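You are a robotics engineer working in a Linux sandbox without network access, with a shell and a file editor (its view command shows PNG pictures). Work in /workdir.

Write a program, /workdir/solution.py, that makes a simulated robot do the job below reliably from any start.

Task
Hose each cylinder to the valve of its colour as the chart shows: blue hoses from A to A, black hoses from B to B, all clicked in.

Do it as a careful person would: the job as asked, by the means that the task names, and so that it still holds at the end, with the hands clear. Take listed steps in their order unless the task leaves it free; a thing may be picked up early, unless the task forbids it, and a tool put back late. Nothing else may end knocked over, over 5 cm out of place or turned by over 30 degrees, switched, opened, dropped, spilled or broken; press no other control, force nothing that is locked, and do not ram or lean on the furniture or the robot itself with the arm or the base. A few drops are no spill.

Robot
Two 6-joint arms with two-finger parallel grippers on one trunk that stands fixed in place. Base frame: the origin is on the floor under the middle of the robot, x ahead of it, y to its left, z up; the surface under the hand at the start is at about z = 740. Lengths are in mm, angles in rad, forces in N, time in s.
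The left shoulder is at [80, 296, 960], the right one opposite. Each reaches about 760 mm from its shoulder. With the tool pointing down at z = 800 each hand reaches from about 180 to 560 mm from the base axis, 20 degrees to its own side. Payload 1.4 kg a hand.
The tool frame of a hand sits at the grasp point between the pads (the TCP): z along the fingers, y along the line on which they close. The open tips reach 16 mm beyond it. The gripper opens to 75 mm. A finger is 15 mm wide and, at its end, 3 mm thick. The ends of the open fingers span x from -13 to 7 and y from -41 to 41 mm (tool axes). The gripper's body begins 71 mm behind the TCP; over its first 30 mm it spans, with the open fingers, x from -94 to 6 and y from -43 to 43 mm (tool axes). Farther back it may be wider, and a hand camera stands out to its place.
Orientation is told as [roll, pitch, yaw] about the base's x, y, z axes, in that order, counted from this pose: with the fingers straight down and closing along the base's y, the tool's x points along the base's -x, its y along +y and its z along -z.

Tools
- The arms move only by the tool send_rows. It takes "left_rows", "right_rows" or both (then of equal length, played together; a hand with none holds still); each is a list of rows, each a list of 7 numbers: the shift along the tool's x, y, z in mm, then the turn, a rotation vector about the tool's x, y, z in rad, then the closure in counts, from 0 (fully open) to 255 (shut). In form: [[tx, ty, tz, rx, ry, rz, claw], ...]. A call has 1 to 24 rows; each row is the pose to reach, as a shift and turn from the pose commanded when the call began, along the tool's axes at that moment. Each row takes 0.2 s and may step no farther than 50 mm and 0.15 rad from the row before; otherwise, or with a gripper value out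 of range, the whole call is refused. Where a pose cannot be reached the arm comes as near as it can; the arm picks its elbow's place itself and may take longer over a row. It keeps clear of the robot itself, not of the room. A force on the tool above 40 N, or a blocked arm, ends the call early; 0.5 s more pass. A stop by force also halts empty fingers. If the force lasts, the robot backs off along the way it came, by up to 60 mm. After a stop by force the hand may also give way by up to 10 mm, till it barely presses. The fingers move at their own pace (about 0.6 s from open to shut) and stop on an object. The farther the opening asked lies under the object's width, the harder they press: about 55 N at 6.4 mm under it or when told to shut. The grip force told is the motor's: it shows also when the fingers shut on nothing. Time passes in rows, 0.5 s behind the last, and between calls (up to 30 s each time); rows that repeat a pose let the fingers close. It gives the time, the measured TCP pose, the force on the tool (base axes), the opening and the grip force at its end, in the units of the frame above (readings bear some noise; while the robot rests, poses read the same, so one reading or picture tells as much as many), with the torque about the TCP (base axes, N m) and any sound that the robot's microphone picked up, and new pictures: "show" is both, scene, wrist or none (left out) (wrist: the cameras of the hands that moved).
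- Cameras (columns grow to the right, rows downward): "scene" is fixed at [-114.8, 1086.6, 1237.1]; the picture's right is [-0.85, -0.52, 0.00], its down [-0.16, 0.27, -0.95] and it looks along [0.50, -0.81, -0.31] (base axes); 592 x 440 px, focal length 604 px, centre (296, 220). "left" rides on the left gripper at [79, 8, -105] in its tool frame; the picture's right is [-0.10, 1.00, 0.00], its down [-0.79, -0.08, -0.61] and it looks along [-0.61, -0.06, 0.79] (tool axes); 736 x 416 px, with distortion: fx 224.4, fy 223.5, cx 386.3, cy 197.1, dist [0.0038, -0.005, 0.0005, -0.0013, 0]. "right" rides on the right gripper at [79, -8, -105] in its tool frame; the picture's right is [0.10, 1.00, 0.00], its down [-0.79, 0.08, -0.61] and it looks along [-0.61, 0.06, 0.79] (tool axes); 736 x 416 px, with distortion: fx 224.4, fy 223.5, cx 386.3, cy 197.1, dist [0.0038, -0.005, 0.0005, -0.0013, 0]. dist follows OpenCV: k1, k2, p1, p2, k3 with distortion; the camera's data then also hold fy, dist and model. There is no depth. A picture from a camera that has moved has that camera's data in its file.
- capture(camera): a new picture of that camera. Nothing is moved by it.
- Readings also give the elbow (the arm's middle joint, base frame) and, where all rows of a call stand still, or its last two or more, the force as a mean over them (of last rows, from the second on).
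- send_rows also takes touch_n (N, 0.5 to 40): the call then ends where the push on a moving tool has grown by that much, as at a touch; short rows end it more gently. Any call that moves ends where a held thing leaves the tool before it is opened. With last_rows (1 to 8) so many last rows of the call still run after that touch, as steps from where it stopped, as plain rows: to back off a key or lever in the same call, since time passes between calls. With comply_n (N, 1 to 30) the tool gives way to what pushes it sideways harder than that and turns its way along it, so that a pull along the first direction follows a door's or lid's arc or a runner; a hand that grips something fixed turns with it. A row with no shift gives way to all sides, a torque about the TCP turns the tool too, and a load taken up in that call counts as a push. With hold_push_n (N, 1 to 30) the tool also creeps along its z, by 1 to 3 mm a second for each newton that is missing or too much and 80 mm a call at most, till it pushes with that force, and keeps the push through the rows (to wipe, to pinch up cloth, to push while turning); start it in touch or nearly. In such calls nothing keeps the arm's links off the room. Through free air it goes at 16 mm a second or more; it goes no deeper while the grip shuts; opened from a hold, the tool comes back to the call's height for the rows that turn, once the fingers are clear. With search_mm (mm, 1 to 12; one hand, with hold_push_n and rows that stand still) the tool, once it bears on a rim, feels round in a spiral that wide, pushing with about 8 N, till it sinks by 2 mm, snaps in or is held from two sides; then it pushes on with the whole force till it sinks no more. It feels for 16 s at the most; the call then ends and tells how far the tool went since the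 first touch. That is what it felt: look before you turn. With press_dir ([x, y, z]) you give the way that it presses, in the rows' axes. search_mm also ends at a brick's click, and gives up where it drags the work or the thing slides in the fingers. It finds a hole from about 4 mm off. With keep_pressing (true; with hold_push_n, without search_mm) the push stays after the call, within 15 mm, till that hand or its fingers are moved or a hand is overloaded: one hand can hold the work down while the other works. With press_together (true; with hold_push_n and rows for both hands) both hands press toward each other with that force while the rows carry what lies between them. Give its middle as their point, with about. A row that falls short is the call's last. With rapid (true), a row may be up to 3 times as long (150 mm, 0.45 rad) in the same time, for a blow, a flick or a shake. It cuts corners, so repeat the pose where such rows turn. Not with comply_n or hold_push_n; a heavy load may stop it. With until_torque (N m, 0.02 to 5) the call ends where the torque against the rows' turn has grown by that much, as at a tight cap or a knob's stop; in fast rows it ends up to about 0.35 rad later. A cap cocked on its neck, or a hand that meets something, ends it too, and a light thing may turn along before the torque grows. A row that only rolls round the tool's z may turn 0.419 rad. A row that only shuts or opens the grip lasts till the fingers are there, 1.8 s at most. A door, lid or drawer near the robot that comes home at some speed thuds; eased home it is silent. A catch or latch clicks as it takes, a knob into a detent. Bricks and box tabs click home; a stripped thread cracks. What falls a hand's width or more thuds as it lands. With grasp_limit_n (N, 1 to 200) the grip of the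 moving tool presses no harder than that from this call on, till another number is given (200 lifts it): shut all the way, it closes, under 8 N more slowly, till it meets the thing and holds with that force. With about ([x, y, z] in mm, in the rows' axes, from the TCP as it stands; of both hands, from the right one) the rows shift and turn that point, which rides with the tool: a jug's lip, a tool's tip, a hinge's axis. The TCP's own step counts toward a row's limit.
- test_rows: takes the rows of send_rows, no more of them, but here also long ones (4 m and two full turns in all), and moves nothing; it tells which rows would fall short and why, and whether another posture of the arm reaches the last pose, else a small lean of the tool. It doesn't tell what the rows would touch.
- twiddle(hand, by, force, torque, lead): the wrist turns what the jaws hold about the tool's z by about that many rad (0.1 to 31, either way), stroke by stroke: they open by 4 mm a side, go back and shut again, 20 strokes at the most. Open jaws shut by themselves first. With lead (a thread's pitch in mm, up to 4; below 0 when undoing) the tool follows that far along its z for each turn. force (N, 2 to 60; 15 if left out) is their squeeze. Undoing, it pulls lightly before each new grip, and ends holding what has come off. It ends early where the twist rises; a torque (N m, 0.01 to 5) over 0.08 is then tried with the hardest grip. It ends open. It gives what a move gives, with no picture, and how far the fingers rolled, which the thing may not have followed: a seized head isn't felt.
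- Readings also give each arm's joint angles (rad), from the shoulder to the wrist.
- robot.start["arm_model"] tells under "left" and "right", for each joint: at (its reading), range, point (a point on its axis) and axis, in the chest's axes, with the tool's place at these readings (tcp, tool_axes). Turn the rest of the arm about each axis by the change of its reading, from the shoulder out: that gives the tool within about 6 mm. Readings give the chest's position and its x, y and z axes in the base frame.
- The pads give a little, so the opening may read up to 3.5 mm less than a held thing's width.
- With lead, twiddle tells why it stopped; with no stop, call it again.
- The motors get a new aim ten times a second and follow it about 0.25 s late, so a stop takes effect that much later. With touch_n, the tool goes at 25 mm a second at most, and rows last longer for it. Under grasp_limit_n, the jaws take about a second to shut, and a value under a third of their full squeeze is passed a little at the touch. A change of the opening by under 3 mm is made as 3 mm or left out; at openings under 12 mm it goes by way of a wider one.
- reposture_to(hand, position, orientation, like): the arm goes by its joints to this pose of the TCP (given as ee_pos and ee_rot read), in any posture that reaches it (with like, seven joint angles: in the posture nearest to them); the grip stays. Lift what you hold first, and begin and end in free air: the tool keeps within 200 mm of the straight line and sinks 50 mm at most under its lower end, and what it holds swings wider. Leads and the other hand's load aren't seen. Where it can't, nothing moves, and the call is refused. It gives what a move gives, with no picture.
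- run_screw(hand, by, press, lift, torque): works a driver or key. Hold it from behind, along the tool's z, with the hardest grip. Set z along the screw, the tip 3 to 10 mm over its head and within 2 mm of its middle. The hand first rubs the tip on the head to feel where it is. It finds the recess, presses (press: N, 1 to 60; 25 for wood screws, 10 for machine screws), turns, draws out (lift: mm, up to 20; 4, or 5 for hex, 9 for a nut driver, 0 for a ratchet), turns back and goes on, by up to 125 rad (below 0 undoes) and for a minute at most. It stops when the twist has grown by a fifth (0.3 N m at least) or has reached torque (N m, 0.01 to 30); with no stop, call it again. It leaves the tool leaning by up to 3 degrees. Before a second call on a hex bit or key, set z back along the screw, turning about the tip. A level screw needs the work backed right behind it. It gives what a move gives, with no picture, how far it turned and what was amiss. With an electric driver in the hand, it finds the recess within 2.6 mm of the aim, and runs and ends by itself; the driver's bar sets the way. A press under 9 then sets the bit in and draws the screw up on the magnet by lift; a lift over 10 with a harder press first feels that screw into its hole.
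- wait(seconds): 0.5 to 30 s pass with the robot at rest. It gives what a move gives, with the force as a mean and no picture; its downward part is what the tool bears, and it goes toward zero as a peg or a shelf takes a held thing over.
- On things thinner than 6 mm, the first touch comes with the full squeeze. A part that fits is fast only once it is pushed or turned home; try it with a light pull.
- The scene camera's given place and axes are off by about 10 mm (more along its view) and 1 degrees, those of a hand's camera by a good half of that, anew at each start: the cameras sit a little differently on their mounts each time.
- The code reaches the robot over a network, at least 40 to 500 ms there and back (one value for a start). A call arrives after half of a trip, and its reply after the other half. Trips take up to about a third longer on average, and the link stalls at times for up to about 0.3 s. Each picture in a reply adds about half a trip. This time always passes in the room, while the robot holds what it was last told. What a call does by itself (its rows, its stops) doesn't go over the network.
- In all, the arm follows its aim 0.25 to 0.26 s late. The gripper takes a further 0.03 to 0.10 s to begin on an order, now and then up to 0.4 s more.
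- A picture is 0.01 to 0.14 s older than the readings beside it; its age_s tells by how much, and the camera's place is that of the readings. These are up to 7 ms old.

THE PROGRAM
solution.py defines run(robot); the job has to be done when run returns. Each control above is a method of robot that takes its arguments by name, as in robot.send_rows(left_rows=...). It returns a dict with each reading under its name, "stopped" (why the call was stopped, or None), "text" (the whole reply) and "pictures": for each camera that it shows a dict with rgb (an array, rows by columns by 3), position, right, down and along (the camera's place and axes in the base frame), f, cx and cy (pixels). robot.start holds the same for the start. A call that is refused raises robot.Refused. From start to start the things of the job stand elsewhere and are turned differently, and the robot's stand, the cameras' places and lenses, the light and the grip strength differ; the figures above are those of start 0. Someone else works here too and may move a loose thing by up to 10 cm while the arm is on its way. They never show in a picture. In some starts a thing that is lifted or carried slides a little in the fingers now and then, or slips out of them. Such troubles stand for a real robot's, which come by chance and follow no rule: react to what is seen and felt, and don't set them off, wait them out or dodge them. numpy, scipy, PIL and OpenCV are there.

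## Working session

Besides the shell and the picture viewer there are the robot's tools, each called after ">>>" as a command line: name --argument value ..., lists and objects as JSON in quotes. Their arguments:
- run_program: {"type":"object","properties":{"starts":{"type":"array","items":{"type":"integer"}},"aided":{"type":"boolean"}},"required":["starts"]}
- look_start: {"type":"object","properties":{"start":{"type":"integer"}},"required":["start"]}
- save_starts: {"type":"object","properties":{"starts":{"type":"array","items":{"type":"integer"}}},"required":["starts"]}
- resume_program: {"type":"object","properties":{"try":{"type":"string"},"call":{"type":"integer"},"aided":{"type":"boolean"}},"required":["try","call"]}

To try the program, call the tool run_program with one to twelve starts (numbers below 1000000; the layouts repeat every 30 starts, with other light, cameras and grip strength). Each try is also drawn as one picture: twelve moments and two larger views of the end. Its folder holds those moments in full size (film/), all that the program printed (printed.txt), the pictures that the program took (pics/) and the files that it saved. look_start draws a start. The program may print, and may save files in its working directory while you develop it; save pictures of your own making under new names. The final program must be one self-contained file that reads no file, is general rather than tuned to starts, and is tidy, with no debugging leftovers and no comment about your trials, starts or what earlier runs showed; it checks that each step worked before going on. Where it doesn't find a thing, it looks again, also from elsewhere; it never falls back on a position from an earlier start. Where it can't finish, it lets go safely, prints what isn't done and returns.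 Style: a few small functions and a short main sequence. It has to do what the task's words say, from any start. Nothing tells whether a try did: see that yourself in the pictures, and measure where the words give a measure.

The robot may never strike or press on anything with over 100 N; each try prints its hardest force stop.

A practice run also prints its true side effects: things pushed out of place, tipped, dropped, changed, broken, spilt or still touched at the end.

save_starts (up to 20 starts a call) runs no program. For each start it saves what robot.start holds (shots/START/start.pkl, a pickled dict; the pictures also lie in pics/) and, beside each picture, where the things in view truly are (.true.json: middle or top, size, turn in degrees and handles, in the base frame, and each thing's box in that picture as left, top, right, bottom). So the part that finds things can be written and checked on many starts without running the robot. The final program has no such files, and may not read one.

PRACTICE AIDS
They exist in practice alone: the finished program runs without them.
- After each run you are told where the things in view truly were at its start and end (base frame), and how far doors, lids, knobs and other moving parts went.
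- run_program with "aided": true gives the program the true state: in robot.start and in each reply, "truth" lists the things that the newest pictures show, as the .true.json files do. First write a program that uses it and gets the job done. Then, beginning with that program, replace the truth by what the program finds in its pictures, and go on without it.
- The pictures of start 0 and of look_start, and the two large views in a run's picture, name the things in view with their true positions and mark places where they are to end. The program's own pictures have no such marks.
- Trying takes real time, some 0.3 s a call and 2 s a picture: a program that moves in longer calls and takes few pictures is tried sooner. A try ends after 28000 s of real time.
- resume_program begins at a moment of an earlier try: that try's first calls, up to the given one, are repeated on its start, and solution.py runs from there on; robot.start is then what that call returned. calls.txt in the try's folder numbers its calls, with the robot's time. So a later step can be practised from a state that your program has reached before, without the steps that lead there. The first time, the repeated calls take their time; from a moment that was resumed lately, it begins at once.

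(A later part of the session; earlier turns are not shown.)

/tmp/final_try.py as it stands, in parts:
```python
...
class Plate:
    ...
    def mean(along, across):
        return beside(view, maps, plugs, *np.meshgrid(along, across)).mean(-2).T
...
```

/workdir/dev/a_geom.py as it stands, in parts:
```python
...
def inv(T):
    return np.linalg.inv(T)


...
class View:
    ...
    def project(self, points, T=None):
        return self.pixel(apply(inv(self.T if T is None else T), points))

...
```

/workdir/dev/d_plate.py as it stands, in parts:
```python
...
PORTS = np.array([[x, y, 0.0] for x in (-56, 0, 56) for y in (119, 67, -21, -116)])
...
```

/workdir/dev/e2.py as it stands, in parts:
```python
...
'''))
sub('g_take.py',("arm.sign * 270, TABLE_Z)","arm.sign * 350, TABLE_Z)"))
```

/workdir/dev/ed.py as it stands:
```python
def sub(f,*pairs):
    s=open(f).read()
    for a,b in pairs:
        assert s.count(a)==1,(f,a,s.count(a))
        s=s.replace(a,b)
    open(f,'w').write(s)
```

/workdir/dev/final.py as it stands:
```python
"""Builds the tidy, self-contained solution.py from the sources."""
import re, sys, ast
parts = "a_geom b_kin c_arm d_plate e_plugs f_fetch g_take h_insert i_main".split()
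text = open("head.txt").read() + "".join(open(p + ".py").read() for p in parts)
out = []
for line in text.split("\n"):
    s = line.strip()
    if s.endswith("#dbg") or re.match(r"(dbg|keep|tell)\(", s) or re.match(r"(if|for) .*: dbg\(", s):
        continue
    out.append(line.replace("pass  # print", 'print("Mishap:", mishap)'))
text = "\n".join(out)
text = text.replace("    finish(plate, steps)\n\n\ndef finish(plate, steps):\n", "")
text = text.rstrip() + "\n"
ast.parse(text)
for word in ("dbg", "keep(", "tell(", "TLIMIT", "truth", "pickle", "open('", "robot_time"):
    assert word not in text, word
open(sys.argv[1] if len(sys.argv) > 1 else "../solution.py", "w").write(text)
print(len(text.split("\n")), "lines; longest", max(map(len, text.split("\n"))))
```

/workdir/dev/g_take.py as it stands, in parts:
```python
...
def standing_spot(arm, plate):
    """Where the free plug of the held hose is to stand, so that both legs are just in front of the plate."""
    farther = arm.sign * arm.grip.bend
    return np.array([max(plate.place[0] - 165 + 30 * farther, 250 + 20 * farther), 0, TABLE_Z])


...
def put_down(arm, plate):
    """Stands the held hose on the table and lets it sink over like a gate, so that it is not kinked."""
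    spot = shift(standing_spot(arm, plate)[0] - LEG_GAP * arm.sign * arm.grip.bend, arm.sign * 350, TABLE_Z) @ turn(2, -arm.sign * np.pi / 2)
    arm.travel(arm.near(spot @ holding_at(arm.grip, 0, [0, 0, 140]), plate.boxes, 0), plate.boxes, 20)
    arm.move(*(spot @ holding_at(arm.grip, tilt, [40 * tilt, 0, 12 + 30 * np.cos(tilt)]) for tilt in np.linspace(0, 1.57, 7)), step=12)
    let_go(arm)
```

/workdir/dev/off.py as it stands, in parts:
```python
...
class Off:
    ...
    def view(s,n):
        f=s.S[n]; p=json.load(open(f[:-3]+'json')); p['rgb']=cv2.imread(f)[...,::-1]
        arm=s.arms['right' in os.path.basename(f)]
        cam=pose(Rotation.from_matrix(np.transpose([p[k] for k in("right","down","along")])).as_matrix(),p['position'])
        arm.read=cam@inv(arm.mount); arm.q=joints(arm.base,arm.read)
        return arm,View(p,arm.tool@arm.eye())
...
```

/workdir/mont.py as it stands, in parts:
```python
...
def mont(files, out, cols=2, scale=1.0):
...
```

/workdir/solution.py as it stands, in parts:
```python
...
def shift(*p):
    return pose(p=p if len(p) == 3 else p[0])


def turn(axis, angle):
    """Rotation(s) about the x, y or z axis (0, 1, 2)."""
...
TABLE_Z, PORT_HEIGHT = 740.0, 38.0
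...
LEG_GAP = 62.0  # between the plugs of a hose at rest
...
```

```bash
cd /workdir/dev; python3 - <<'E'
from ed import sub
sub('g_take.py',
('''    spot = shift(standing_spot(arm, plate)[0] - LEG_GAP * arm.sign * arm.grip.bend, arm.sign * 350, TABLE_Z) @ turn(2, -arm.sign * np.pi / 2)
''','''    x = standing_spot(arm, plate)[0] - LEG_GAP * arm.sign * arm.grip.bend
    spot = shift(x, arm.sign * 350, TABLE_Z) @ turn(2, -arm.sign * np.pi / 2)
'''))
E
python3 final.py; python3 lint.py ../solution.py; cp ../solution.py final_065.txt; cp g_take.py ../dev_bak_065/; head -20 ../solution.py; grep -n "#" ../solution.py | grep -v "# ---" | cut -c1-170 | head -50
```

```text
1496 lines; longest 137
undefined set()
unused {'run', '__init__', '_'}
attrs unused set()
[]
triple blank 0
"""Hoses each cylinder to the valve of its colour: blue hoses from A to A, black hoses from B to B.

The hands first look at the plate from many sides, which places it, tells its colours and calibrates the arms.
Then, for each hose: one hand picks a plug from the table and stands the other plug on its nipple, the other hand
takes that one, and both feel their plugs into the ports and push until they click.
Lengths are in mm, angles in rad and forces in N.
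"""
import re
from contextlib import suppress
from itertools import permutations

import cv2
import numpy as np
from scipy.spatial.transform import Rotation

UP = np.array([0.0, 0.0, 1.0])
DOWN = np.diag([-1.0, 1.0, -1.0, 1.0])


# ---------------------------------------------------------------- geometry
158:STIFFNESS = np.array([80, 80, 80, 10, 10, 10]) * 1000.0  # of the joints, N mm per rad
201:# Balls (x, y, z, radius) that cover an arm, in the frames of the elbow, the wrist and the tool.
235:        self.error = np.zeros(12)  # six joint offsets, then the camera's shift and turn on its mount
411:# Ports in the plate's frame (x away from the robot, y to its left, z = 0 on the white tops):
412:# for each of three rows valve A, valve B, cylinder A, cylinder B.
415:PATCHES = np.array([[[x, y, 0.0] for x in (-56, 0, 56)] for y in (93, -68)])  # colours of the valves, of the cylinders
634:# A plug is a frame at the tip of its nipple whose x points out of the plug; its parts end at these x.
763:    rim, ridge = (7.5, 4) if width > 12.6 else (6.75, 0)  # held by two corners, or by two flats
776:LEG_GAP = 62.0  # between the plugs of a hose at rest
777:# The way of a hand that lays down a hose held by its bend, as mm toward the plugs and up: the legs stay taut.
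791:        self.give = give  # how far it may have given way toward the fingertips
792:        self.gap, self.fresh = LEG_GAP, not give  # of its hose's legs; whether the hose is still as it lay
1013:TAKE_SLANT = np.radians(59)  # at less slant the gripper's body would push the hose away
1014:TAKE_DEPTH, HELD_DEPTH = 7.0, 10.0  # a standing plug gives way a little toward the fingertips
1117:BLOCKS = np.array([[x, 20, 16, 165] for x in (-56, 0, 56)])  # middles and half sizes of the rows on the plate
1118:STRAIGHT_ELBOW = -1.02  # beyond this the arm neither yields nor feels well
1119:# Where a plug may come down, counted from its port, so that the hand then pushes fitted hoses aside rather than down.
1140:        self.brace = np.zeros(3)  # a pull on the seated plug that keeps a strained hose from turning it in the fingers
1201:        pull, hole = least, np.clip(-2.4 * (top + 0.85), -5, 3)  # the landing's height tells the error along the line of sight
1232:            if not -4.7 < self.tip[2] < 4.5:  # the plug does not sit in the fingers as it is taken to
1268:            if norm((self.tip - seat)[:2]) > 6 or self.sunk > 15:  # it has jumped out, or slid in the fingers
```

>>> run_program --starts '[312,313,314,315,316,317,318,319,320,321,322,323]' --aided false

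```text
start 312: the program ran to its end; ended at 1723 s after 1224 calls; force stops 0; side effects: none; picture: runs/065_start312/film.png
truly, at the start (base frame, mm): blue air hose middle [444.0, 543.0, 746.0]; blue hose plug middle [376.0, 469.0, 747.0], turned -26.0 degrees; blue hose plug middle [418.0, 446.0, 747.0], turned -31.0 degrees; blue air hose middle [448.0, 510.0, 749.0]; blue hose plug middle [475.0, 421.0, 748.0], turned -177.0 degrees; blue hose plug middle [499.0, 428.0, 747.0], turned -135.0 degrees; blue air hose middle [602.0, 499.0, 744.0]; blue hose plug middle [612.0, 396.0, 746.0], turned 23.0 degrees; blue hose plug middle [669.0, 421.0, 746.0], turned 23.0 degrees; black air hose middle [294.0, -139.0, 744.0]; black hose plug middle [290.0, -36.0, 746.0], turned -15.0 degrees; black hose plug middle [350.0, -52.0, 746.0], turned -15.0 degrees; black air hose middle [513.0, -234.0, 744.0]; black hose plug middle [453.0, -151.0, 746.0], turned 19.0 degrees; black hose plug middle [506.0, -133.0, 746.0], turned 22.0 degrees; black air hose middle [563.0, -235.0, 747.0]
truly, at the end (base frame, mm): blue air hose middle [497.0, 161.0, 859.0]; blue hose plug middle [445.0, 243.0, 788.0], turned -174.0 degrees; blue hose plug middle [555.0, 105.0, 788.0], turned 142.0 degrees; blue air hose middle [471.0, 178.0, 880.0]; blue hose plug middle [444.0, 105.0, 787.0], turned -27.0 degrees; blue hose plug middle [501.0, 244.0, 788.0], turned 37.0 degrees; blue air hose middle [528.0, 176.0, 881.0]; blue hose plug middle [500.0, 105.0, 788.0], turned -7.0 degrees; blue hose plug middle [556.0, 244.0, 788.0], turned 30.0 degrees; black air hose middle [524.0, 101.0, 871.0]; black hose plug middle [500.0, 11.0, 788.0], turned 177.0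 degrees; black hose plug middle [556.0, 192.0, 788.0], turned -166.0 degrees; black air hose middle [509.0, 107.0, 871.0]; black hose plug middle [556.0, 11.0, 788.0], turned 163.0 degrees; black hose plug middle [445.0, 192.0, 788.0], turned -128.0 degrees; black air hose middle [477.0, 107.0, 875.0]
Mishap: the plug was not where it had been seen
Mishap: the fingers missed the hose
Mishap: the fingers missed the free plug

start 313: the program ran to its end; ended at 1081 s after 838 calls; force stops 0; side effects: none; picture: runs/065_start313/film.png
truly, at the start (base frame, mm): blue air hose middle [317.0, 342.0, 744.0]; blue hose plug middle [305.0, 240.0, 746.0], turned 11.0 degrees; blue hose plug middle [366.0, 251.0, 746.0], turned 10.0 degrees; blue air hose middle [474.0, 401.0, 744.0]; blue hose plug middle [450.0, 300.0, 746.0], turned 4.0 degrees; blue hose plug middle [512.0, 305.0, 746.0], turned 4.0 degrees; blue air hose middle [603.0, 342.0, 744.0]; blue hose plug middle [559.0, 248.0, 746.0], turned -8.0 degrees; blue hose plug middle [621.0, 240.0, 746.0], turned -8.0 degrees; black air hose middle [343.0, -308.0, 744.0]; black hose plug middle [330.0, -205.0, 746.0], turned -10.0 degrees; black hose plug middle [391.0, -216.0, 746.0], turned -10.0 degrees; black air hose middle [468.0, -375.0, 744.0]; black hose plug middle [447.0, -274.0, 746.0], turned -6.0 degrees; black hose plug middle [509.0, -280.0, 746.0], turned -6.0 degrees; black air hose middle [706.0, -311.0, 744.0]
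truly, at the end (base frame, mm): blue air hose middle [513.0, 72.0, 877.0]; blue hose plug middle [556.0, 144.0, 787.0], turned -152.0 degrees; blue hose plug middle [500.0, 5.0, 787.0], turned 168.0 degrees; blue air hose middle [507.0, 76.0, 876.0]; blue hose plug middle [445.0, 144.0, 788.0], turned -176.0 degrees; blue hose plug middle [556.0, 6.0, 788.0], turned -156.0 degrees; blue air hose middle [466.0, 79.0, 879.0]; blue hose plug middle [500.0, 144.0, 788.0], turned -144.0 degrees; blue hose plug middle [444.0, 5.0, 787.0], turned 134.0 degrees; black air hose middle [525.0, 7.0, 873.0]; black hose plug middle [500.0, -89.0, 788.0], turned 176.0 degrees; black hose plug middle [556.0, 92.0, 787.0], turned 169.0 degrees; black air hose middle [469.0, 1.0, 873.0]; black hose plug middle [444.0, -90.0, 787.0], turned 178.0 degrees; black hose plug middle [500.0, 92.0, 787.0], turned 174.0 degrees; black air hose middle [489.0, -1.0, 870.0]

start 314: the program ran to its end; ended at 1171 s after 853 calls; force stops 1, the hardest at 40 N; side effects: none; picture: runs/065_start314/film.png
truly, at the start (base frame, mm): blue air hose middle [239.0, 360.0, 746.0]; blue hose plug middle [206.0, 273.0, 748.0], turned 148.0 degrees; blue hose plug middle [231.0, 264.0, 747.0], turned -174.0 degrees; blue air hose middle [332.0, 320.0, 744.0]; blue hose plug middle [348.0, 218.0, 746.0], turned 27.0 degrees; blue hose plug middle [404.0, 246.0, 746.0], turned 26.0 degrees; blue air hose middle [472.0, 364.0, 744.0]; blue hose plug middle [448.0, 264.0, 746.0], turned 4.0 degrees; blue hose plug middle [510.0, 268.0, 746.0], turned 4.0 degrees; black air hose middle [256.0, -409.0, 746.0]; black hose plug middle [232.0, -310.0, 747.0], turned -4.0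 degrees; black hose plug middle [290.0, -312.0, 747.0], turned -3.0 degrees; black air hose middle [279.0, -331.0, 744.0]; black hose plug middle [282.0, -227.0, 746.0], turned -19.0 degrees; black hose plug middle [341.0, -248.0, 746.0], turned -19.0 degrees; black air hose middle [483.0, -336.0, 744.0]
truly, at the end (base frame, mm): blue air hose middle [371.0, 29.0, 880.0]; blue hose plug middle [344.0, -45.0, 787.0], turned -31.0 degrees; blue hose plug middle [401.0, 94.0, 788.0], turned 36.0 degrees; blue air hose middle [415.0, 23.0, 870.0]; blue hose plug middle [400.0, -44.0, 788.0], turned 132.0 degrees; blue hose plug middle [456.0, 94.0, 788.0], turned -157.0 degrees; blue air hose middle [415.0, 25.0, 873.0]; blue hose plug middle [346.0, 94.0, 789.0], turned -171.0 degrees; blue hose plug middle [456.0, -45.0, 787.0], turned 171.0 degrees; black air hose middle [396.0, -48.0, 873.0]; black hose plug middle [456.0, -139.0, 788.0], turned 168.0 degrees; black hose plug middle [345.0, 42.0, 789.0], turned -156.0 degrees; black air hose middle [377.0, -48.0, 868.0]; black hose plug middle [344.0, -139.0, 787.0], turned 177.0 degrees; black hose plug middle [400.0, 42.0, 787.0], turned -167.0 degrees; black air hose middle [415.0, -37.0, 872.0]

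start 315: the program ran to its end; ended at 1375 s after 883 calls; force stops 0; side effects: none; picture: runs/065_start315/film.png
truly, at the start (base frame, mm): blue air hose middle [390.0, 271.0, 744.0]; blue hose plug middle [335.0, 184.0, 746.0], turned -15.0 degrees; blue hose plug middle [394.0, 168.0, 746.0], turned -15.0 degrees; blue air hose middle [544.0, 329.0, 744.0]; blue hose plug middle [476.0, 252.0, 746.0], turned -24.0 degrees; blue hose plug middle [532.0, 226.0, 746.0], turned -24.0 degrees; blue air hose middle [727.0, 305.0, 744.0]; blue hose plug middle [647.0, 240.0, 746.0], turned -33.0 degrees; blue hose plug middle [699.0, 206.0, 746.0], turned -33.0 degrees; black air hose middle [347.0, -340.0, 744.0]; black hose plug middle [323.0, -239.0, 746.0], turned -4.0 degrees; black hose plug middle [385.0, -244.0, 746.0], turned -4.0 degrees; black air hose middle [548.0, -356.0, 744.0]; black hose plug middle [478.0, -280.0, 746.0], turned 25.0 degrees; black hose plug middle [534.0, -254.0, 746.0], turned 25.0 degrees; black air hose middle [674.0, -324.0, 744.0]
truly, at the end (base frame, mm): blue air hose middle [517.0, 24.0, 876.0]; blue hose plug middle [556.0, 94.0, 787.0], turned -155.0 degrees; blue hose plug middle [500.0, -45.0, 787.0], turned 157.0 degrees; blue air hose middle [501.0, 24.0, 876.0]; blue hose plug middle [445.0, 94.0, 788.0], turned -176.0 degrees; blue hose plug middle [556.0, -44.0, 788.0], turned -161.0 degrees; blue air hose middle [464.0, 25.0, 878.0]; blue hose plug middle [445.0, -45.0, 788.0], turned 130.0 degrees; blue hose plug middle [500.0, 94.0, 788.0], turned -145.0 degrees; black air hose middle [519.0, -48.0, 872.0]; black hose plug middle [500.0, -139.0, 788.0], turned 174.0 degrees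; black hose plug middle [556.0, 42.0, 788.0], turned 169.0 degrees; black air hose middle [474.0, -50.0, 873.0]; black hose plug middle [444.0, -140.0, 787.0], turned 178.0 degrees; black hose plug middle [500.0, 42.0, 788.0], turned 176.0 degrees; black air hose middle [504.0, -43.0, 872.0]
Mishap: the plug was not where it had been seen

start 316: the program ran to its end; ended at 1598 s after 962 calls; force stops 0; side effects: none; picture: runs/065_start316/film.png
truly, at the start (base frame, mm): blue air hose middle [292.0, 435.0, 744.0]; blue hose plug middle [248.0, 342.0, 746.0], turned -8.0 degrees; blue hose plug middle [309.0, 333.0, 746.0], turned -8.0 degrees; blue air hose middle [376.0, 422.0, 744.0]; blue hose plug middle [349.0, 323.0, 746.0], turned 2.0 degrees; blue hose plug middle [411.0, 325.0, 746.0], turned 2.0 degrees; blue air hose middle [488.0, 452.0, 744.0]; blue hose plug middle [447.0, 357.0, 746.0], turned -6.0 degrees; blue hose plug middle [509.0, 351.0, 746.0], turned -6.0 degrees; black air hose middle [267.0, -255.0, 745.0]; black hose plug middle [200.0, -177.0, 747.0], turned 25.0 degrees; black hose plug middle [243.0, -160.0, 746.0], turned 32.0 degrees; black air hose middle [298.0, -241.0, 747.0]; black hose plug middle [322.0, -148.0, 747.0], turned -30.0 degrees; black hose plug middle [349.0, -153.0, 747.0], turned -16.0 degrees; black air hose middle [545.0, -276.0, 744.0]
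truly, at the end (base frame, mm): blue air hose middle [426.0, 130.0, 877.0]; blue hose plug middle [456.0, 194.0, 787.0], turned -153.0 degrees; blue hose plug middle [400.0, 55.0, 787.0], turned 148.0 degrees; blue air hose middle [382.0, 123.0, 881.0]; blue hose plug middle [400.0, 194.0, 788.0], turned -143.0 degrees; blue hose plug middle [345.0, 56.0, 788.0], turned 148.0 degrees; blue air hose middle [406.0, 128.0, 875.0]; blue hose plug middle [346.0, 195.0, 788.0], turned -174.0 degrees; blue hose plug middle [456.0, 56.0, 788.0], turned 173.0 degrees; black air hose middle [376.0, 48.0, 873.0]; black hose plug middle [400.0, 142.0, 787.0], turned 17.0 degrees; black hose plug middle [344.0, -39.0, 788.0], turned -3.0 degrees; black air hose middle [417.0, 50.0, 870.0]; black hose plug middle [400.0, -39.0, 788.0], turned 171.0 degrees; black hose plug middle [456.0, 142.0, 788.0], turned -176.0 degrees; black air hose middle [396.0, 57.0, 872.0]

start 317: the program ran to its end; ended at 1319 s after 909 calls; force stops 2, the hardest at 40 N; side effects: none; picture: runs/065_start317/film.png
truly, at the start (base frame, mm): blue air hose middle [324.0, 362.0, 744.0]; blue hose plug middle [352.0, 263.0, 746.0], turned 34.0 degrees; blue hose plug middle [404.0, 297.0, 746.0], turned 34.0 degrees; blue air hose middle [489.0, 373.0, 744.0]; blue hose plug middle [453.0, 276.0, 746.0], turned -3.0 degrees; blue hose plug middle [515.0, 273.0, 746.0], turned -3.0 degrees; blue air hose middle [683.0, 391.0, 744.0]; blue hose plug middle [638.0, 298.0, 746.0], turned -8.0 degrees; blue hose plug middle [700.0, 290.0, 746.0], turned -8.0 degrees; black air hose middle [345.0, -322.0, 744.0]; black hose plug middle [340.0, -219.0, 746.0], turned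 -15.0 degrees; black hose plug middle [400.0, -235.0, 746.0], turned -15.0 degrees; black air hose middle [479.0, -319.0, 746.0]; black hose plug middle [465.0, -218.0, 746.0], turned -11.0 degrees; black hose plug middle [526.0, -229.0, 746.0], turned -11.0 degrees; black air hose middle [561.0, -393.0, 744.0]
truly, at the end (base frame, mm): blue air hose middle [512.0, 74.0, 874.0]; blue hose plug middle [556.0, 144.0, 787.0], turned -154.0 degrees; blue hose plug middle [500.0, 5.0, 788.0], turned 159.0 degrees; blue air hose middle [502.0, 76.0, 875.0]; blue hose plug middle [445.0, 144.0, 788.0], turned -175.0 degrees; blue hose plug middle [556.0, 6.0, 788.0], turned -159.0 degrees; blue air hose middle [483.0, 74.0, 880.0]; blue hose plug middle [500.0, 144.0, 788.0], turned -144.0 degrees; blue hose plug middle [445.0, 5.0, 788.0], turned 155.0 degrees; black air hose middle [521.0, 0.0, 872.0]; black hose plug middle [500.0, -90.0, 788.0], turned 175.0 degrees; black hose plug middle [556.0, 92.0, 788.0], turned 154.0 degrees; black air hose middle [477.0, 0.0, 870.0]; black hose plug middle [444.0, -90.0, 787.0], turned 179.0 degrees; black hose plug middle [500.0, 92.0, 787.0], turned -168.0 degrees; black air hose middle [503.0, 8.0, 871.0]

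start 318: the program ran to its end; ended at 1220 s after 916 calls; force stops 1, the hardest at 40 N; side effects: none; picture: runs/065_start318/film.png
truly, at the start (base frame, mm): blue air hose middle [276.0, 403.0, 744.0]; blue hose plug middle [305.0, 304.0, 746.0], turned 34.0 degrees; blue hose plug middle [356.0, 338.0, 746.0], turned 34.0 degrees; blue air hose middle [387.0, 437.0, 744.0]; blue hose plug middle [405.0, 336.0, 746.0], turned 27.0 degrees; blue hose plug middle [460.0, 364.0, 746.0], turned 27.0 degrees; blue air hose middle [567.0, 388.0, 744.0]; blue hose plug middle [512.0, 301.0, 746.0], turned -15.0 degrees; blue hose plug middle [572.0, 285.0, 746.0], turned -15.0 degrees; black air hose middle [240.0, -255.0, 744.0]; black hose plug middle [264.0, -155.0, 746.0], turned -31.0 degrees; black hose plug middle [317.0, -187.0, 746.0], turned -31.0 degrees; black air hose middle [413.0, -287.0, 744.0]; black hose plug middle [424.0, -185.0, 746.0], turned -23.0 degrees; black hose plug middle [481.0, -209.0, 746.0], turned -23.0 degrees; black air hose middle [592.0, -318.0, 744.0]
truly, at the end (base frame, mm): blue air hose middle [464.0, 125.0, 871.0]; blue hose plug middle [450.0, 56.0, 789.0], turned 135.0 degrees; blue hose plug middle [505.0, 194.0, 788.0], turned -159.0 degrees; blue air hose middle [459.0, 123.0, 873.0]; blue hose plug middle [395.0, 194.0, 788.0], turned -177.0 degrees; blue hose plug middle [506.0, 55.0, 787.0], turned 175.0 degrees; blue air hose middle [421.0, 128.0, 880.0]; blue hose plug middle [450.0, 194.0, 787.0], turned -145.0 degrees; blue hose plug middle [395.0, 55.0, 788.0], turned 131.0 degrees; black air hose middle [450.0, 55.0, 873.0]; black hose plug middle [506.0, -39.0, 788.0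], turned 169.0 degrees; black hose plug middle [395.0, 142.0, 788.0], turned -145.0 degrees; black air hose middle [462.0, 62.0, 871.0]; black hose plug middle [506.0, 142.0, 788.0], turned -167.0 degrees; black hose plug middle [450.0, -40.0, 788.0], turned -178.0 degrees; black air hose middle [429.0, 50.0, 871.0]

start 319: the program ran to its end; ended at 1235 s after 864 calls; force stops 2, the hardest at 40 N; side effects: none; picture: runs/065_start319/film.png
truly, at the start (base frame, mm): blue air hose middle [308.0, 213.0, 744.0]; blue hose plug middle [279.0, 114.0, 746.0], turned 1.0 degrees; blue hose plug middle [341.0, 116.0, 746.0], turned 1.0 degrees; blue air hose middle [438.0, 332.0, 744.0]; blue hose plug middle [465.0, 233.0, 746.0], turned 33.0 degrees; blue hose plug middle [517.0, 266.0, 746.0], turned 33.0 degrees; blue air hose middle [593.0, 302.0, 744.0]; blue hose plug middle [563.0, 204.0, 746.0], turned 1.0 degrees; blue hose plug middle [625.0, 204.0, 746.0], turned 1.0 degrees; black air hose middle [345.0, -397.0, 744.0]; black hose plug middle [360.0, -295.0, 746.0], turned -26.0 degrees; black hose plug middle [416.0, -322.0, 746.0], turned -26.0 degrees; black air hose middle [509.0, -354.0, 744.0]; black hose plug middle [457.0, -265.0, 746.0], turned 13.0 degrees; black hose plug middle [517.0, -252.0, 746.0], turned 13.0 degrees; black air hose middle [709.0, -385.0, 744.0]
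truly, at the end (base frame, mm): blue air hose middle [515.0, 26.0, 875.0]; blue hose plug middle [556.0, 94.0, 787.0], turned -153.0 degrees; blue hose plug middle [500.0, -45.0, 787.0], turned 158.0 degrees; blue air hose middle [481.0, 24.0, 881.0]; blue hose plug middle [500.0, 94.0, 788.0], turned -142.0 degrees; blue hose plug middle [445.0, -44.0, 788.0], turned 155.0 degrees; blue air hose middle [501.0, 26.0, 875.0]; blue hose plug middle [445.0, 94.0, 788.0], turned -176.0 degrees; blue hose plug middle [556.0, -45.0, 788.0], turned -172.0 degrees; black air hose middle [519.0, -47.0, 872.0]; black hose plug middle [500.0, -139.0, 788.0], turned 175.0 degrees; black hose plug middle [556.0, 42.0, 788.0], turned 174.0 degrees; black air hose middle [472.0, -48.0, 873.0]; black hose plug middle [444.0, -140.0, 787.0], turned 178.0 degrees; black hose plug middle [500.0, 42.0, 787.0], turned 179.0 degrees; black air hose middle [504.0, -43.0, 872.0]

start 320: the program ran to its end; ended at 1257 s after 852 calls; force stops 3, the hardest at 40 N; side effects: none; picture: runs/065_start320/film.png
truly, at the start (base frame, mm): blue air hose middle [303.0, 255.0, 744.0]; blue hose plug middle [237.0, 176.0, 746.0], turned -22.0 degrees; blue hose plug middle [294.0, 153.0, 747.0], turned -22.0 degrees; blue air hose middle [404.0, 314.0, 744.0]; blue hose plug middle [360.0, 220.0, 746.0], turned -8.0 degrees; blue hose plug middle [421.0, 212.0, 746.0], turned -8.0 degrees; blue air hose middle [496.0, 337.0, 744.0]; blue hose plug middle [499.0, 233.0, 746.0], turned 19.0 degrees; blue hose plug middle [558.0, 254.0, 746.0], turned 19.0 degrees; black air hose middle [240.0, -313.0, 744.0]; black hose plug middle [231.0, -210.0, 746.0], turned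 -12.0 degrees; black hose plug middle [292.0, -223.0, 746.0], turned -12.0 degrees; black air hose middle [371.0, -400.0, 744.0]; black hose plug middle [308.0, -317.0, 746.0], turned 20.0 degrees; black hose plug middle [367.0, -297.0, 746.0], turned 20.0 degrees; black air hose middle [496.0, -339.0, 744.0]
truly, at the end (base frame, mm): blue air hose middle [424.0, 26.0, 880.0]; blue hose plug middle [456.0, 94.0, 787.0], turned -154.0 degrees; blue hose plug middle [400.0, -45.0, 787.0], turned 149.0 degrees; blue air hose middle [399.0, 20.0, 875.0]; blue hose plug middle [345.0, 93.0, 789.0], turned -165.0 degrees; blue hose plug middle [455.0, -45.0, 788.0], turned 173.0 degrees; blue air hose middle [378.0, 23.0, 880.0]; blue hose plug middle [400.0, 94.0, 788.0], turned -146.0 degrees; blue hose plug middle [344.0, -45.0, 788.0], turned 146.0 degrees; black air hose middle [404.0, -46.0, 873.0]; black hose plug middle [456.0, -139.0, 787.0], turned 169.0 degrees; black hose plug middle [344.0, 42.0, 789.0], turned -163.0 degrees; black air hose middle [372.0, -44.0, 869.0]; black hose plug middle [344.0, -139.0, 788.0], turned 176.0 degrees; black hose plug middle [400.0, 42.0, 787.0], turned -170.0 degrees; black air hose middle [417.0, -47.0, 870.0]

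start 321: the program ran to its end; ended at 1470 s after 986 calls; force stops 1, the hardest at 40 N; side effects: none; picture: runs/065_start321/film.png
truly, at the start (base frame, mm): blue air hose middle [312.0, 444.0, 744.0]; blue hose plug middle [313.0, 341.0, 746.0], turned 18.0 degrees; blue hose plug middle [372.0, 360.0, 746.0], turned 18.0 degrees; blue air hose middle [500.0, 468.0, 744.0]; blue hose plug middle [472.0, 369.0, 746.0], turned 1.0 degrees; blue hose plug middle [534.0, 371.0, 746.0], turned 1.0 degrees; blue air hose middle [667.0, 488.0, 744.0]; blue hose plug middle [626.0, 393.0, 746.0], turned -6.0 degrees; blue hose plug middle [688.0, 387.0, 746.0], turned -6.0 degrees; black air hose middle [318.0, -185.0, 744.0]; black hose plug middle [346.0, -85.0, 746.0], turned -33.0 degrees; black hose plug middle [398.0, -119.0, 746.0], turned -33.0 degrees; black air hose middle [523.0, -275.0, 745.0]; black hose plug middle [470.0, -192.0, 746.0], turned 16.0 degrees; black hose plug middle [496.0, -182.0, 747.0], turned 35.0 degrees; black air hose middle [559.0, -281.0, 747.0]
truly, at the end (base frame, mm): blue air hose middle [493.0, 156.0, 854.0]; blue hose plug middle [445.0, 243.0, 788.0], turned -171.0 degrees; blue hose plug middle [556.0, 106.0, 788.0], turned 142.0 degrees; blue air hose middle [532.0, 172.0, 881.0]; blue hose plug middle [556.0, 244.0, 787.0], turned -155.0 degrees; blue hose plug middle [500.0, 105.0, 788.0], turned 176.0 degrees; blue air hose middle [461.0, 171.0, 877.0]; blue hose plug middle [444.0, 105.0, 787.0], turned 114.0 degrees; blue hose plug middle [500.0, 244.0, 788.0], turned -147.0 degrees; black air hose middle [526.0, 100.0, 873.0]; black hose plug middle [500.0, 11.0, 788.0],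 turned 175.0 degrees; black hose plug middle [556.0, 192.0, 788.0], turned 172.0 degrees; black air hose middle [509.0, 106.0, 872.0]; black hose plug middle [445.0, 192.0, 788.0], turned 21.0 degrees; black hose plug middle [556.0, 11.0, 788.0], turned -11.0 degrees; black air hose middle [481.0, 102.0, 874.0]
Mishap: the plug was not where it had been seen
Mishap: a move was stopped: stopped in row 2 (left hand): the force on the tool passed its limit at 40 N (the readings are from after the stop); the commanded pose is now the measured one
Mishap: a move was stopped: stopped in row 9 (left hand): the arm was blocked; the commanded pose is now the measured one

start 322: the program ran to its end; ended at 1302 s after 863 calls; force stops 0; side effects: none; picture: runs/065_start322/film.png
truly, at the start (base frame, mm): blue air hose middle [271.0, 387.0, 744.0]; blue hose plug middle [291.0, 286.0, 746.0], turned 29.0 degrees; blue hose plug middle [345.0, 315.0, 746.0], turned 29.0 degrees; blue air hose middle [444.0, 395.0, 744.0]; blue hose plug middle [393.0, 305.0, 746.0], turned -12.0 degrees; blue hose plug middle [454.0, 292.0, 746.0], turned -12.0 degrees; blue air hose middle [607.0, 438.0, 744.0]; blue hose plug middle [546.0, 355.0, 746.0], turned -19.0 degrees; blue hose plug middle [605.0, 335.0, 746.0], turned -19.0 degrees; black air hose middle [288.0, -302.0, 744.0]; black hose plug middle [256.0, -204.0, 746.0], turned 0.0 degrees; black hose plug middle [318.0, -204.0, 746.0], turned 0.0 degrees; black air hose middle [448.0, -251.0, 746.0]; black hose plug middle [428.0, -150.0, 746.0], turned -6.0 degrees; black hose plug middle [489.0, -155.0, 746.0], turned -7.0 degrees; black air hose middle [485.0, -311.0, 744.0]
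truly, at the end (base frame, mm): blue air hose middle [477.0, 126.0, 880.0]; blue hose plug middle [506.0, 194.0, 787.0], turned -153.0 degrees; blue hose plug middle [450.0, 55.0, 787.0], turned 155.0 degrees; blue air hose middle [451.0, 122.0, 875.0]; blue hose plug middle [395.0, 194.0, 788.0], turned -175.0 degrees; blue hose plug middle [505.0, 56.0, 788.0], turned -160.0 degrees; blue air hose middle [432.0, 121.0, 880.0]; blue hose plug middle [450.0, 194.0, 788.0], turned -144.0 degrees; blue hose plug middle [395.0, 55.0, 788.0], turned 156.0 degrees; black air hose middle [470.0, 58.0, 871.0]; black hose plug middle [450.0, -39.0, 788.0], turned 171.0 degrees; black hose plug middle [506.0, 142.0, 788.0], turned 168.0 degrees; black air hose middle [427.0, 51.0, 874.0]; black hose plug middle [394.0, -39.0, 788.0], turned 176.0 degrees; black hose plug middle [450.0, 142.0, 788.0], turned 161.0 degrees; black air hose middle [449.0, 54.0, 871.0]

start 323: the program ran to its end; ended at 1534 s after 1013 calls; force stops 1, the hardest at 40 N; side effects: none; picture: runs/065_start323/film.png
truly, at the start (base frame, mm): blue air hose middle [365.0, 203.0, 744.0]; blue hose plug middle [331.0, 106.0, 746.0], turned -2.0 degrees; blue hose plug middle [393.0, 104.0, 746.0], turned -2.0 degrees; blue air hose middle [449.0, 257.0, 744.0]; blue hose plug middle [463.0, 155.0, 746.0], turned 25.0 degrees; blue hose plug middle [519.0, 181.0, 746.0], turned 25.0 degrees; blue air hose middle [686.0, 190.0, 744.0]; blue hose plug middle [632.0, 108.0, 746.0], turned -24.0 degrees; blue hose plug middle [689.0, 83.0, 746.0], turned -24.0 degrees; black air hose middle [391.0, -450.0, 744.0]; black hose plug middle [360.0, -352.0, 746.0], turned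 0.0 degrees; black hose plug middle [422.0, -352.0, 746.0], turned 0.0 degrees; black air hose middle [504.0, -419.0, 744.0]; black hose plug middle [479.0, -318.0, 746.0], turned -4.0 degrees; black hose plug middle [541.0, -322.0, 746.0], turned -4.0 degrees; black air hose middle [729.0, -327.0, 744.0]
truly, at the end (base frame, mm): blue air hose middle [519.0, -26.0, 876.0]; blue hose plug middle [556.0, 44.0, 788.0], turned -154.0 degrees; blue hose plug middle [500.0, -95.0, 788.0], turned 164.0 degrees; blue air hose middle [505.0, -23.0, 876.0]; blue hose plug middle [445.0, 44.0, 788.0], turned -176.0 degrees; blue hose plug middle [556.0, -94.0, 788.0], turned -168.0 degrees; blue air hose middle [487.0, -24.0, 879.0]; blue hose plug middle [500.0, 44.0, 787.0], turned -150.0 degrees; blue hose plug middle [445.0, -95.0, 788.0], turned 127.0 degrees; black air hose middle [524.0, -94.0, 872.0]; black hose plug middle [500.0, -189.0, 788.0], turned 176.0 degrees; black hose plug middle [555.0, -8.0, 788.0], turned 169.0 degrees; black air hose middle [476.0, -102.0, 871.0]; black hose plug middle [444.0, -190.0, 787.0], turned 176.0 degrees; black hose plug middle [500.0, -8.0, 787.0], turned 175.0 degrees; black air hose middle [491.0, -104.0, 867.0]
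```

```bash
cd /workdir/runs; ls 065_start314; head -c 600 065_start314/calls.txt; echo; grep -c snap 065_start3*/calls.txt; grep -il "pop" 065_start3*/calls.txt 063_start*/notes.txt; grep -h "pop" 063_start160/notes.txt 063_start170/notes.txt | cut -c1-160; grep -l "Not done" 065_start3*/printed.txt
```

```text
calls.txt
film
film.png
pics
printed.txt
solution.py
1 2.6 s send_rows
2 5.7 s send_rows
3 8.8 s send_rows
4 9.0 s capture
5 11.6 s send_rows
6 11.8 s capture
7 14.6 s send_rows
8 14.7 s capture
9 17.9 s send_rows
10 18.1 s capture
11 23.8 s send_rows
12 24.0 s capture
13 26.3 s send_rows
14 26.6 s capture
15 28.7 s send_rows
16 28.8 s capture
17 30.9 s send_rows
18 31.1 s capture
19 35.0 s send_rows
20 38.1 s send_rows
21 38.3 s capture
22 42.1 s send_rows
23 42.2 s capture
24 45.0 s send_rows
25 45.2 s capture
26 48.2 s send_rows
27 48.4 s capture
28 51.5 s send_rows
29 51.7 s capture
30 53.9 s send_rows
31 54.0 s capture
32 60.0 s send_rows
3
065_start312/calls.txt:0
065_start313/calls.txt:0
065_start314/calls.txt:0
065_start315/calls.txt:0
065_start316/calls.txt:0
065_start317/calls.txt:0
065_start318/calls.txt:0
065_start319/calls.txt:0
065_start320/calls.txt:0
065_start321/calls.txt:0
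065_start322/calls.txt:0
065_start323/calls.txt:0
063_start160/notes.txt
063_start164/notes.txt
063_start166/notes.txt
063_start170/notes.txt
063_start307/notes.txt
[239 392s]   >> heard: pop
[243 397s]   >> heard: pop
```

View /workdir/runs/065_start314/film.png

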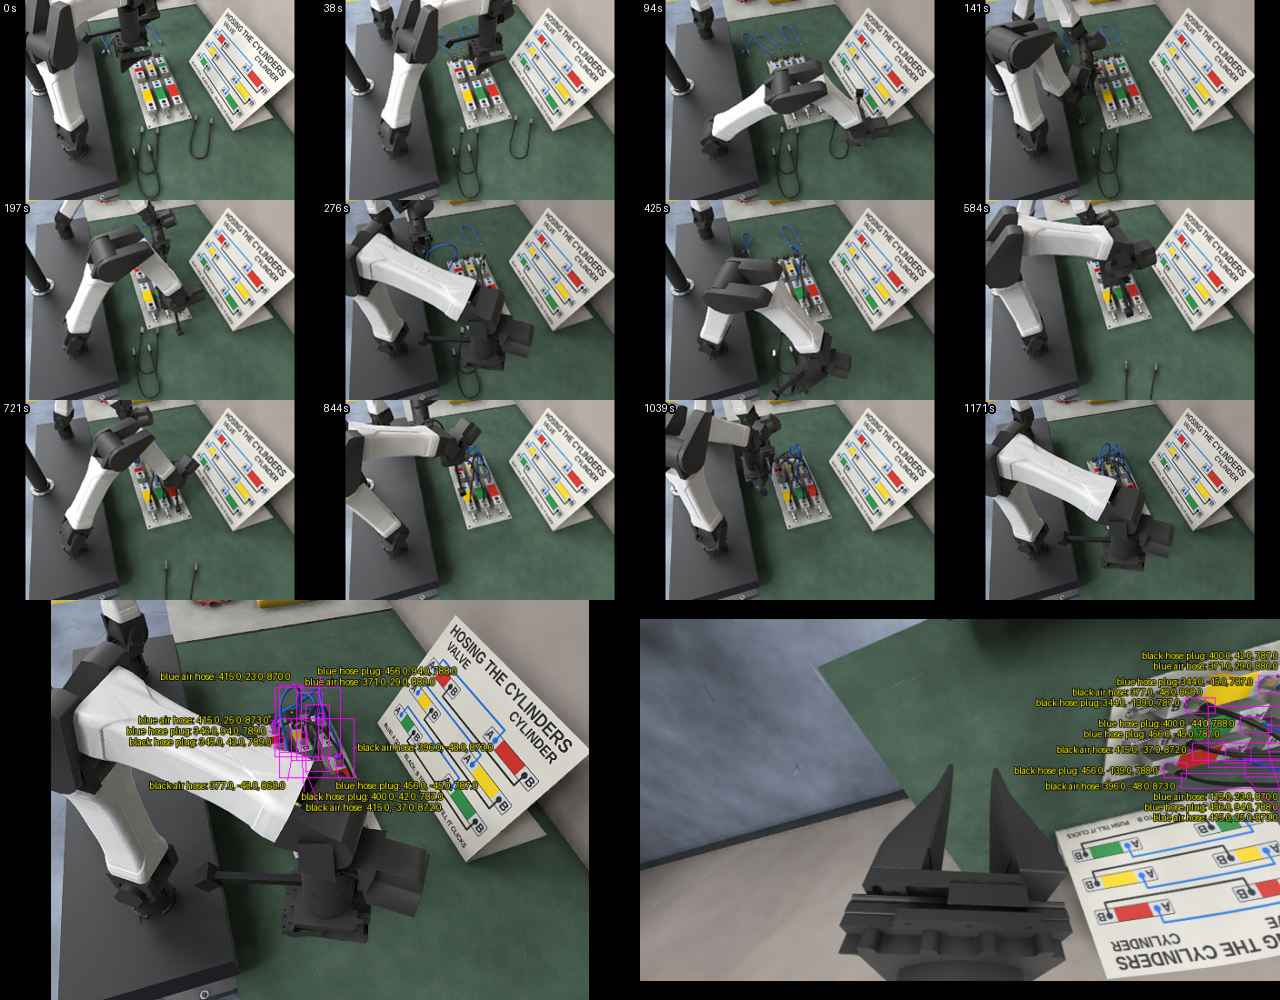

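>>> save_starts --starts '[312,313,314,315,316,317,318,319,320,321,322,323]'

```text
shots/312: start.pkl, pics/000_scene.true.json, pics/000_right.true.json, pics/000_left.true.json
shots/313: start.pkl, pics/000_scene.true.json, pics/000_right.true.json, pics/000_left.true.json
shots/314: start.pkl, pics/000_scene.true.json, pics/000_right.true.json, pics/000_left.true.json
shots/315: start.pkl, pics/000_scene.true.json, pics/000_right.true.json, pics/000_left.true.json
shots/316: start.pkl, pics/000_scene.true.json, pics/000_right.true.json, pics/000_left.true.json
shots/317: start.pkl, pics/000_scene.true.json, pics/000_right.true.json, pics/000_left.true.json
shots/318: start.pkl, pics/000_scene.true.json, pics/000_right.true.json, pics/000_left.true.json
shots/319: start.pkl, pics/000_scene.true.json, pics/000_right.true.json, pics/000_left.true.json
shots/320: start.pkl, pics/000_scene.true.json, pics/000_right.true.json, pics/000_left.true.json
shots/321: start.pkl, pics/000_scene.true.json, pics/000_right.true.json, pics/000_left.true.json
shots/322: start.pkl, pics/000_scene.true.json, pics/000_right.true.json, pics/000_left.true.json
shots/323: start.pkl, pics/000_scene.true.json, pics/000_right.true.json, pics/000_left.true.json
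```

```bash
cd /workdir/runs; ls 065_start314/film; for s in 312 314; do ls 065_start$s/pics/*.png | sort -t/ -k3 -n | tail -3; done; cat /workdir/mont.py; sed -n 1,30p /workdir/dev/d_plate.py | cut -c1-160; grep -n "def trace_ports" -A26 /workdir/dev/d_plate.py
```

```text
00_0s.png
01_38s.png
02_94s.png
03_141s.png
04_197s.png
05_276s.png
06_425s.png
07_584s.png
08_721s.png
09_844s.png
10_1039s.png
11_1171s.png
065_start312/pics/1233_left.png
065_start312/pics/1287_left.png
065_start312/pics/1290_right.png
065_start314/pics/853_left.png
065_start314/pics/908_left.png
065_start314/pics/911_right.png
import sys, cv2, numpy as np
def mont(files, out, cols=2, scale=1.0):
    ims=[cv2.imread(f) if isinstance(f,str) else f for f in files]
    ims=[cv2.resize(i,None,fx=scale,fy=scale,interpolation=cv2.INTER_CUBIC if scale>1 else cv2.INTER_AREA) for i in ims]
    h=max(i.shape[0] for i in ims); w=max(i.shape[1] for i in ims)
    rows=(len(ims)+cols-1)//cols
    M=np.zeros((rows*h,cols*w,3),np.uint8)
    for k,i in enumerate(ims):
        r,c=divmod(k,cols); M[r*h:r*h+i.shape[0],c*w:c*w+i.shape[1]]=i
    cv2.imwrite(out,M)
if __name__=='__main__':
    mont(sys.argv[4:],sys.argv[1],int(sys.argv[2]),float(sys.argv[3]))


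# ---------------------------------------------------------------- the plate and the calibration

# Ports in the plate's frame (x away from the robot, y to its left, z = 0 on the white tops):
# for each of three rows valve A, valve B, cylinder A, cylinder B.
PORTS = np.array([[x, y, 0.0] for x in (-56, 0, 56) for y in (119, 67, -21, -116)])
PORT_IS_A = np.arange(12) % 2 == 0
PATCHES = np.array([[[x, y, 0.0] for x in (-56, 0, 56)] for y in (93, -68)])  # colours of the valves, of the cylinders
TABLE_Z, PORT_HEIGHT = 740.0, 38.0
CHART_HALF, CHART_LEAN = 212.0, np.radians(27)


def plane(half, step):
    g = np.arange(-int(half / step), int(half / step) + 1) * step
    return np.stack([*np.meshgrid(g, g, indexing="ij"), np.zeros((len(g), len(g)))], -1)


def ring_response(red, step):
    """Correlation of a top view with a port's ring on its white ground."""
    r = norm(plane(11.5, step))
    mask = (r <= 11.5).astype(np.float32)
    ring = np.clip((r - 8.5) / max(step, 1.0) + 0.5, 0, 1)
    ring = (ring - ring[r <= 11.5].mean()) * mask

    def smear(image, kernel):
        return cv2.filter2D(image, -1, kernel.astype(np.float32), borderType=cv2.BORDER_REPLICATE)
    spread = smear(red * red, mask) - smear(red, mask) ** 2 / mask.sum()
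    return smear(red, ring / np.linalg.norm(ring)) / np.sqrt(np.maximum(spread, 0) + 144 * mask.sum())

63:def trace_ports(view, T, reach=4.0, step=0.4, half_hidden=None):
64-    """Exact pixels of the free ports, sought near where a camera at T (plate frame) would see them."""
65-    patch, k = plane(11.5 + reach, step), int(reach / step)
66-    ports, pixels = [], []
67-    for i, port in enumerate(PORTS):
68-        px = view.project(patch + port, T)
69-        if unit(T[:3, 3] - port)[2] < 0.2 or not view.inside(px).all():
70-            continue
71-        red = sample(view.rgb[..., 0], px)
72-        white, n = np.percentile(red, 75), len(patch) // 2
73-        s = rim_response(red, step) if i == half_hidden else ring_response(np.clip(red, 0.45 * white, white), step)
74-        s = s[n - k:n + k + 1, n - k:n + k + 1]
75-        a, b = np.unravel_index(s.argmax(), s.shape)
76-        if s[a, b] > (0.45 if i == half_hidden else 0.8) and 0 < min(a, b) and max(a, b) < 2 * k:
77-            off = [peak_offset(*s[a - 1:a + 2, b]) + a - k, peak_offset(*s[a, b - 1:b + 2]) + b - k, 0]
78-            ports.append(i)
79-            pixels.append(view.project(port + step * np.array(off), T))
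80-    return np.array(ports, int), np.array(pixels).reshape(-1, 2)
81-
82-
83-def peak_offset(a, b, c):
84-    return (c - a) / (2 * (2 * b - a - c) + 1e-9)
85-
86-
87-def camera_from_ports(view, T, ports, pixels, mm=20.0, rad=0.1):
88-    """The camera's pose (plate frame) that fits the pixels, within about mm and rad of T."""
89-    def residual(x):
```

```bash
cd /workdir/dev; cat > t132.py <<'E'
from off import *
from multiprocessing import Pool
run=sys.argv[1]
def one(s):
    o=Off(run,s); ims=[]
    for n in sorted(o.S)[-2:]:
        arm,v=o.view(n); T=inv(o.plate.T)@v.T
        sel=[p for p in range(12) if (p%4<2)==(arm.side=='left')]
        c=v.project(PORTS[sel].mean(0)+[0,0,12],T); k=3.6
        M=np.array([[k,0,-k*c[0]+320],[0,k,-k*c[1]+150]],float)
        im=cv2.warpAffine(np.ascontiguousarray(np.uint8(np.clip(v.rgb*1.15,0,255))[...,::-1]),M,(640,300),flags=cv2.INTER_CUBIC)
        for p in sel:
            for q in v.project(PORTS[p]+np.array([[0,0,28.]]),T): cv2.circle(im,tuple(np.int32(M@np.r_[q,1])),2,(0,0,255),-1)
        cv2.putText(im,'%s %s'%(s,arm.side),(4,18),0,0.6,(0,255,255),2); ims.append(im)
    return ims
with Pool(2) as p: R=p.map(one,sys.argv[2:])
for k in range(0,len(R),4): mont(sum(R[k:k+4],[]),'/workdir/v/end%d.png'%(k//4),2)
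E
time python3 t132.py 065 312 313 314 315 316 317 318 319 320 321 322 323 | grep -v "^chart" | cut -c1-80
```

```text
cal [395.69 -21.31 777.82   0.01] 0.8035787401715011 17
cal [493.8  -18.62 777.86   0.02] 0.8836668208009316 20
cal [449.22  86.82 778.39   0.03] 0.9711066024794971 19
cal [498.15 -22.79 777.9    0.  ] 0.9353119211854893 19
cal [395.13 -23.22 777.77   0.01] 0.8564148243213685 18
cal [511.48 102.78 777.83  -0.05] 0.8750125924408965 18
real	0m22.702s
user	0m41.739s
sys	0m1.052s
```

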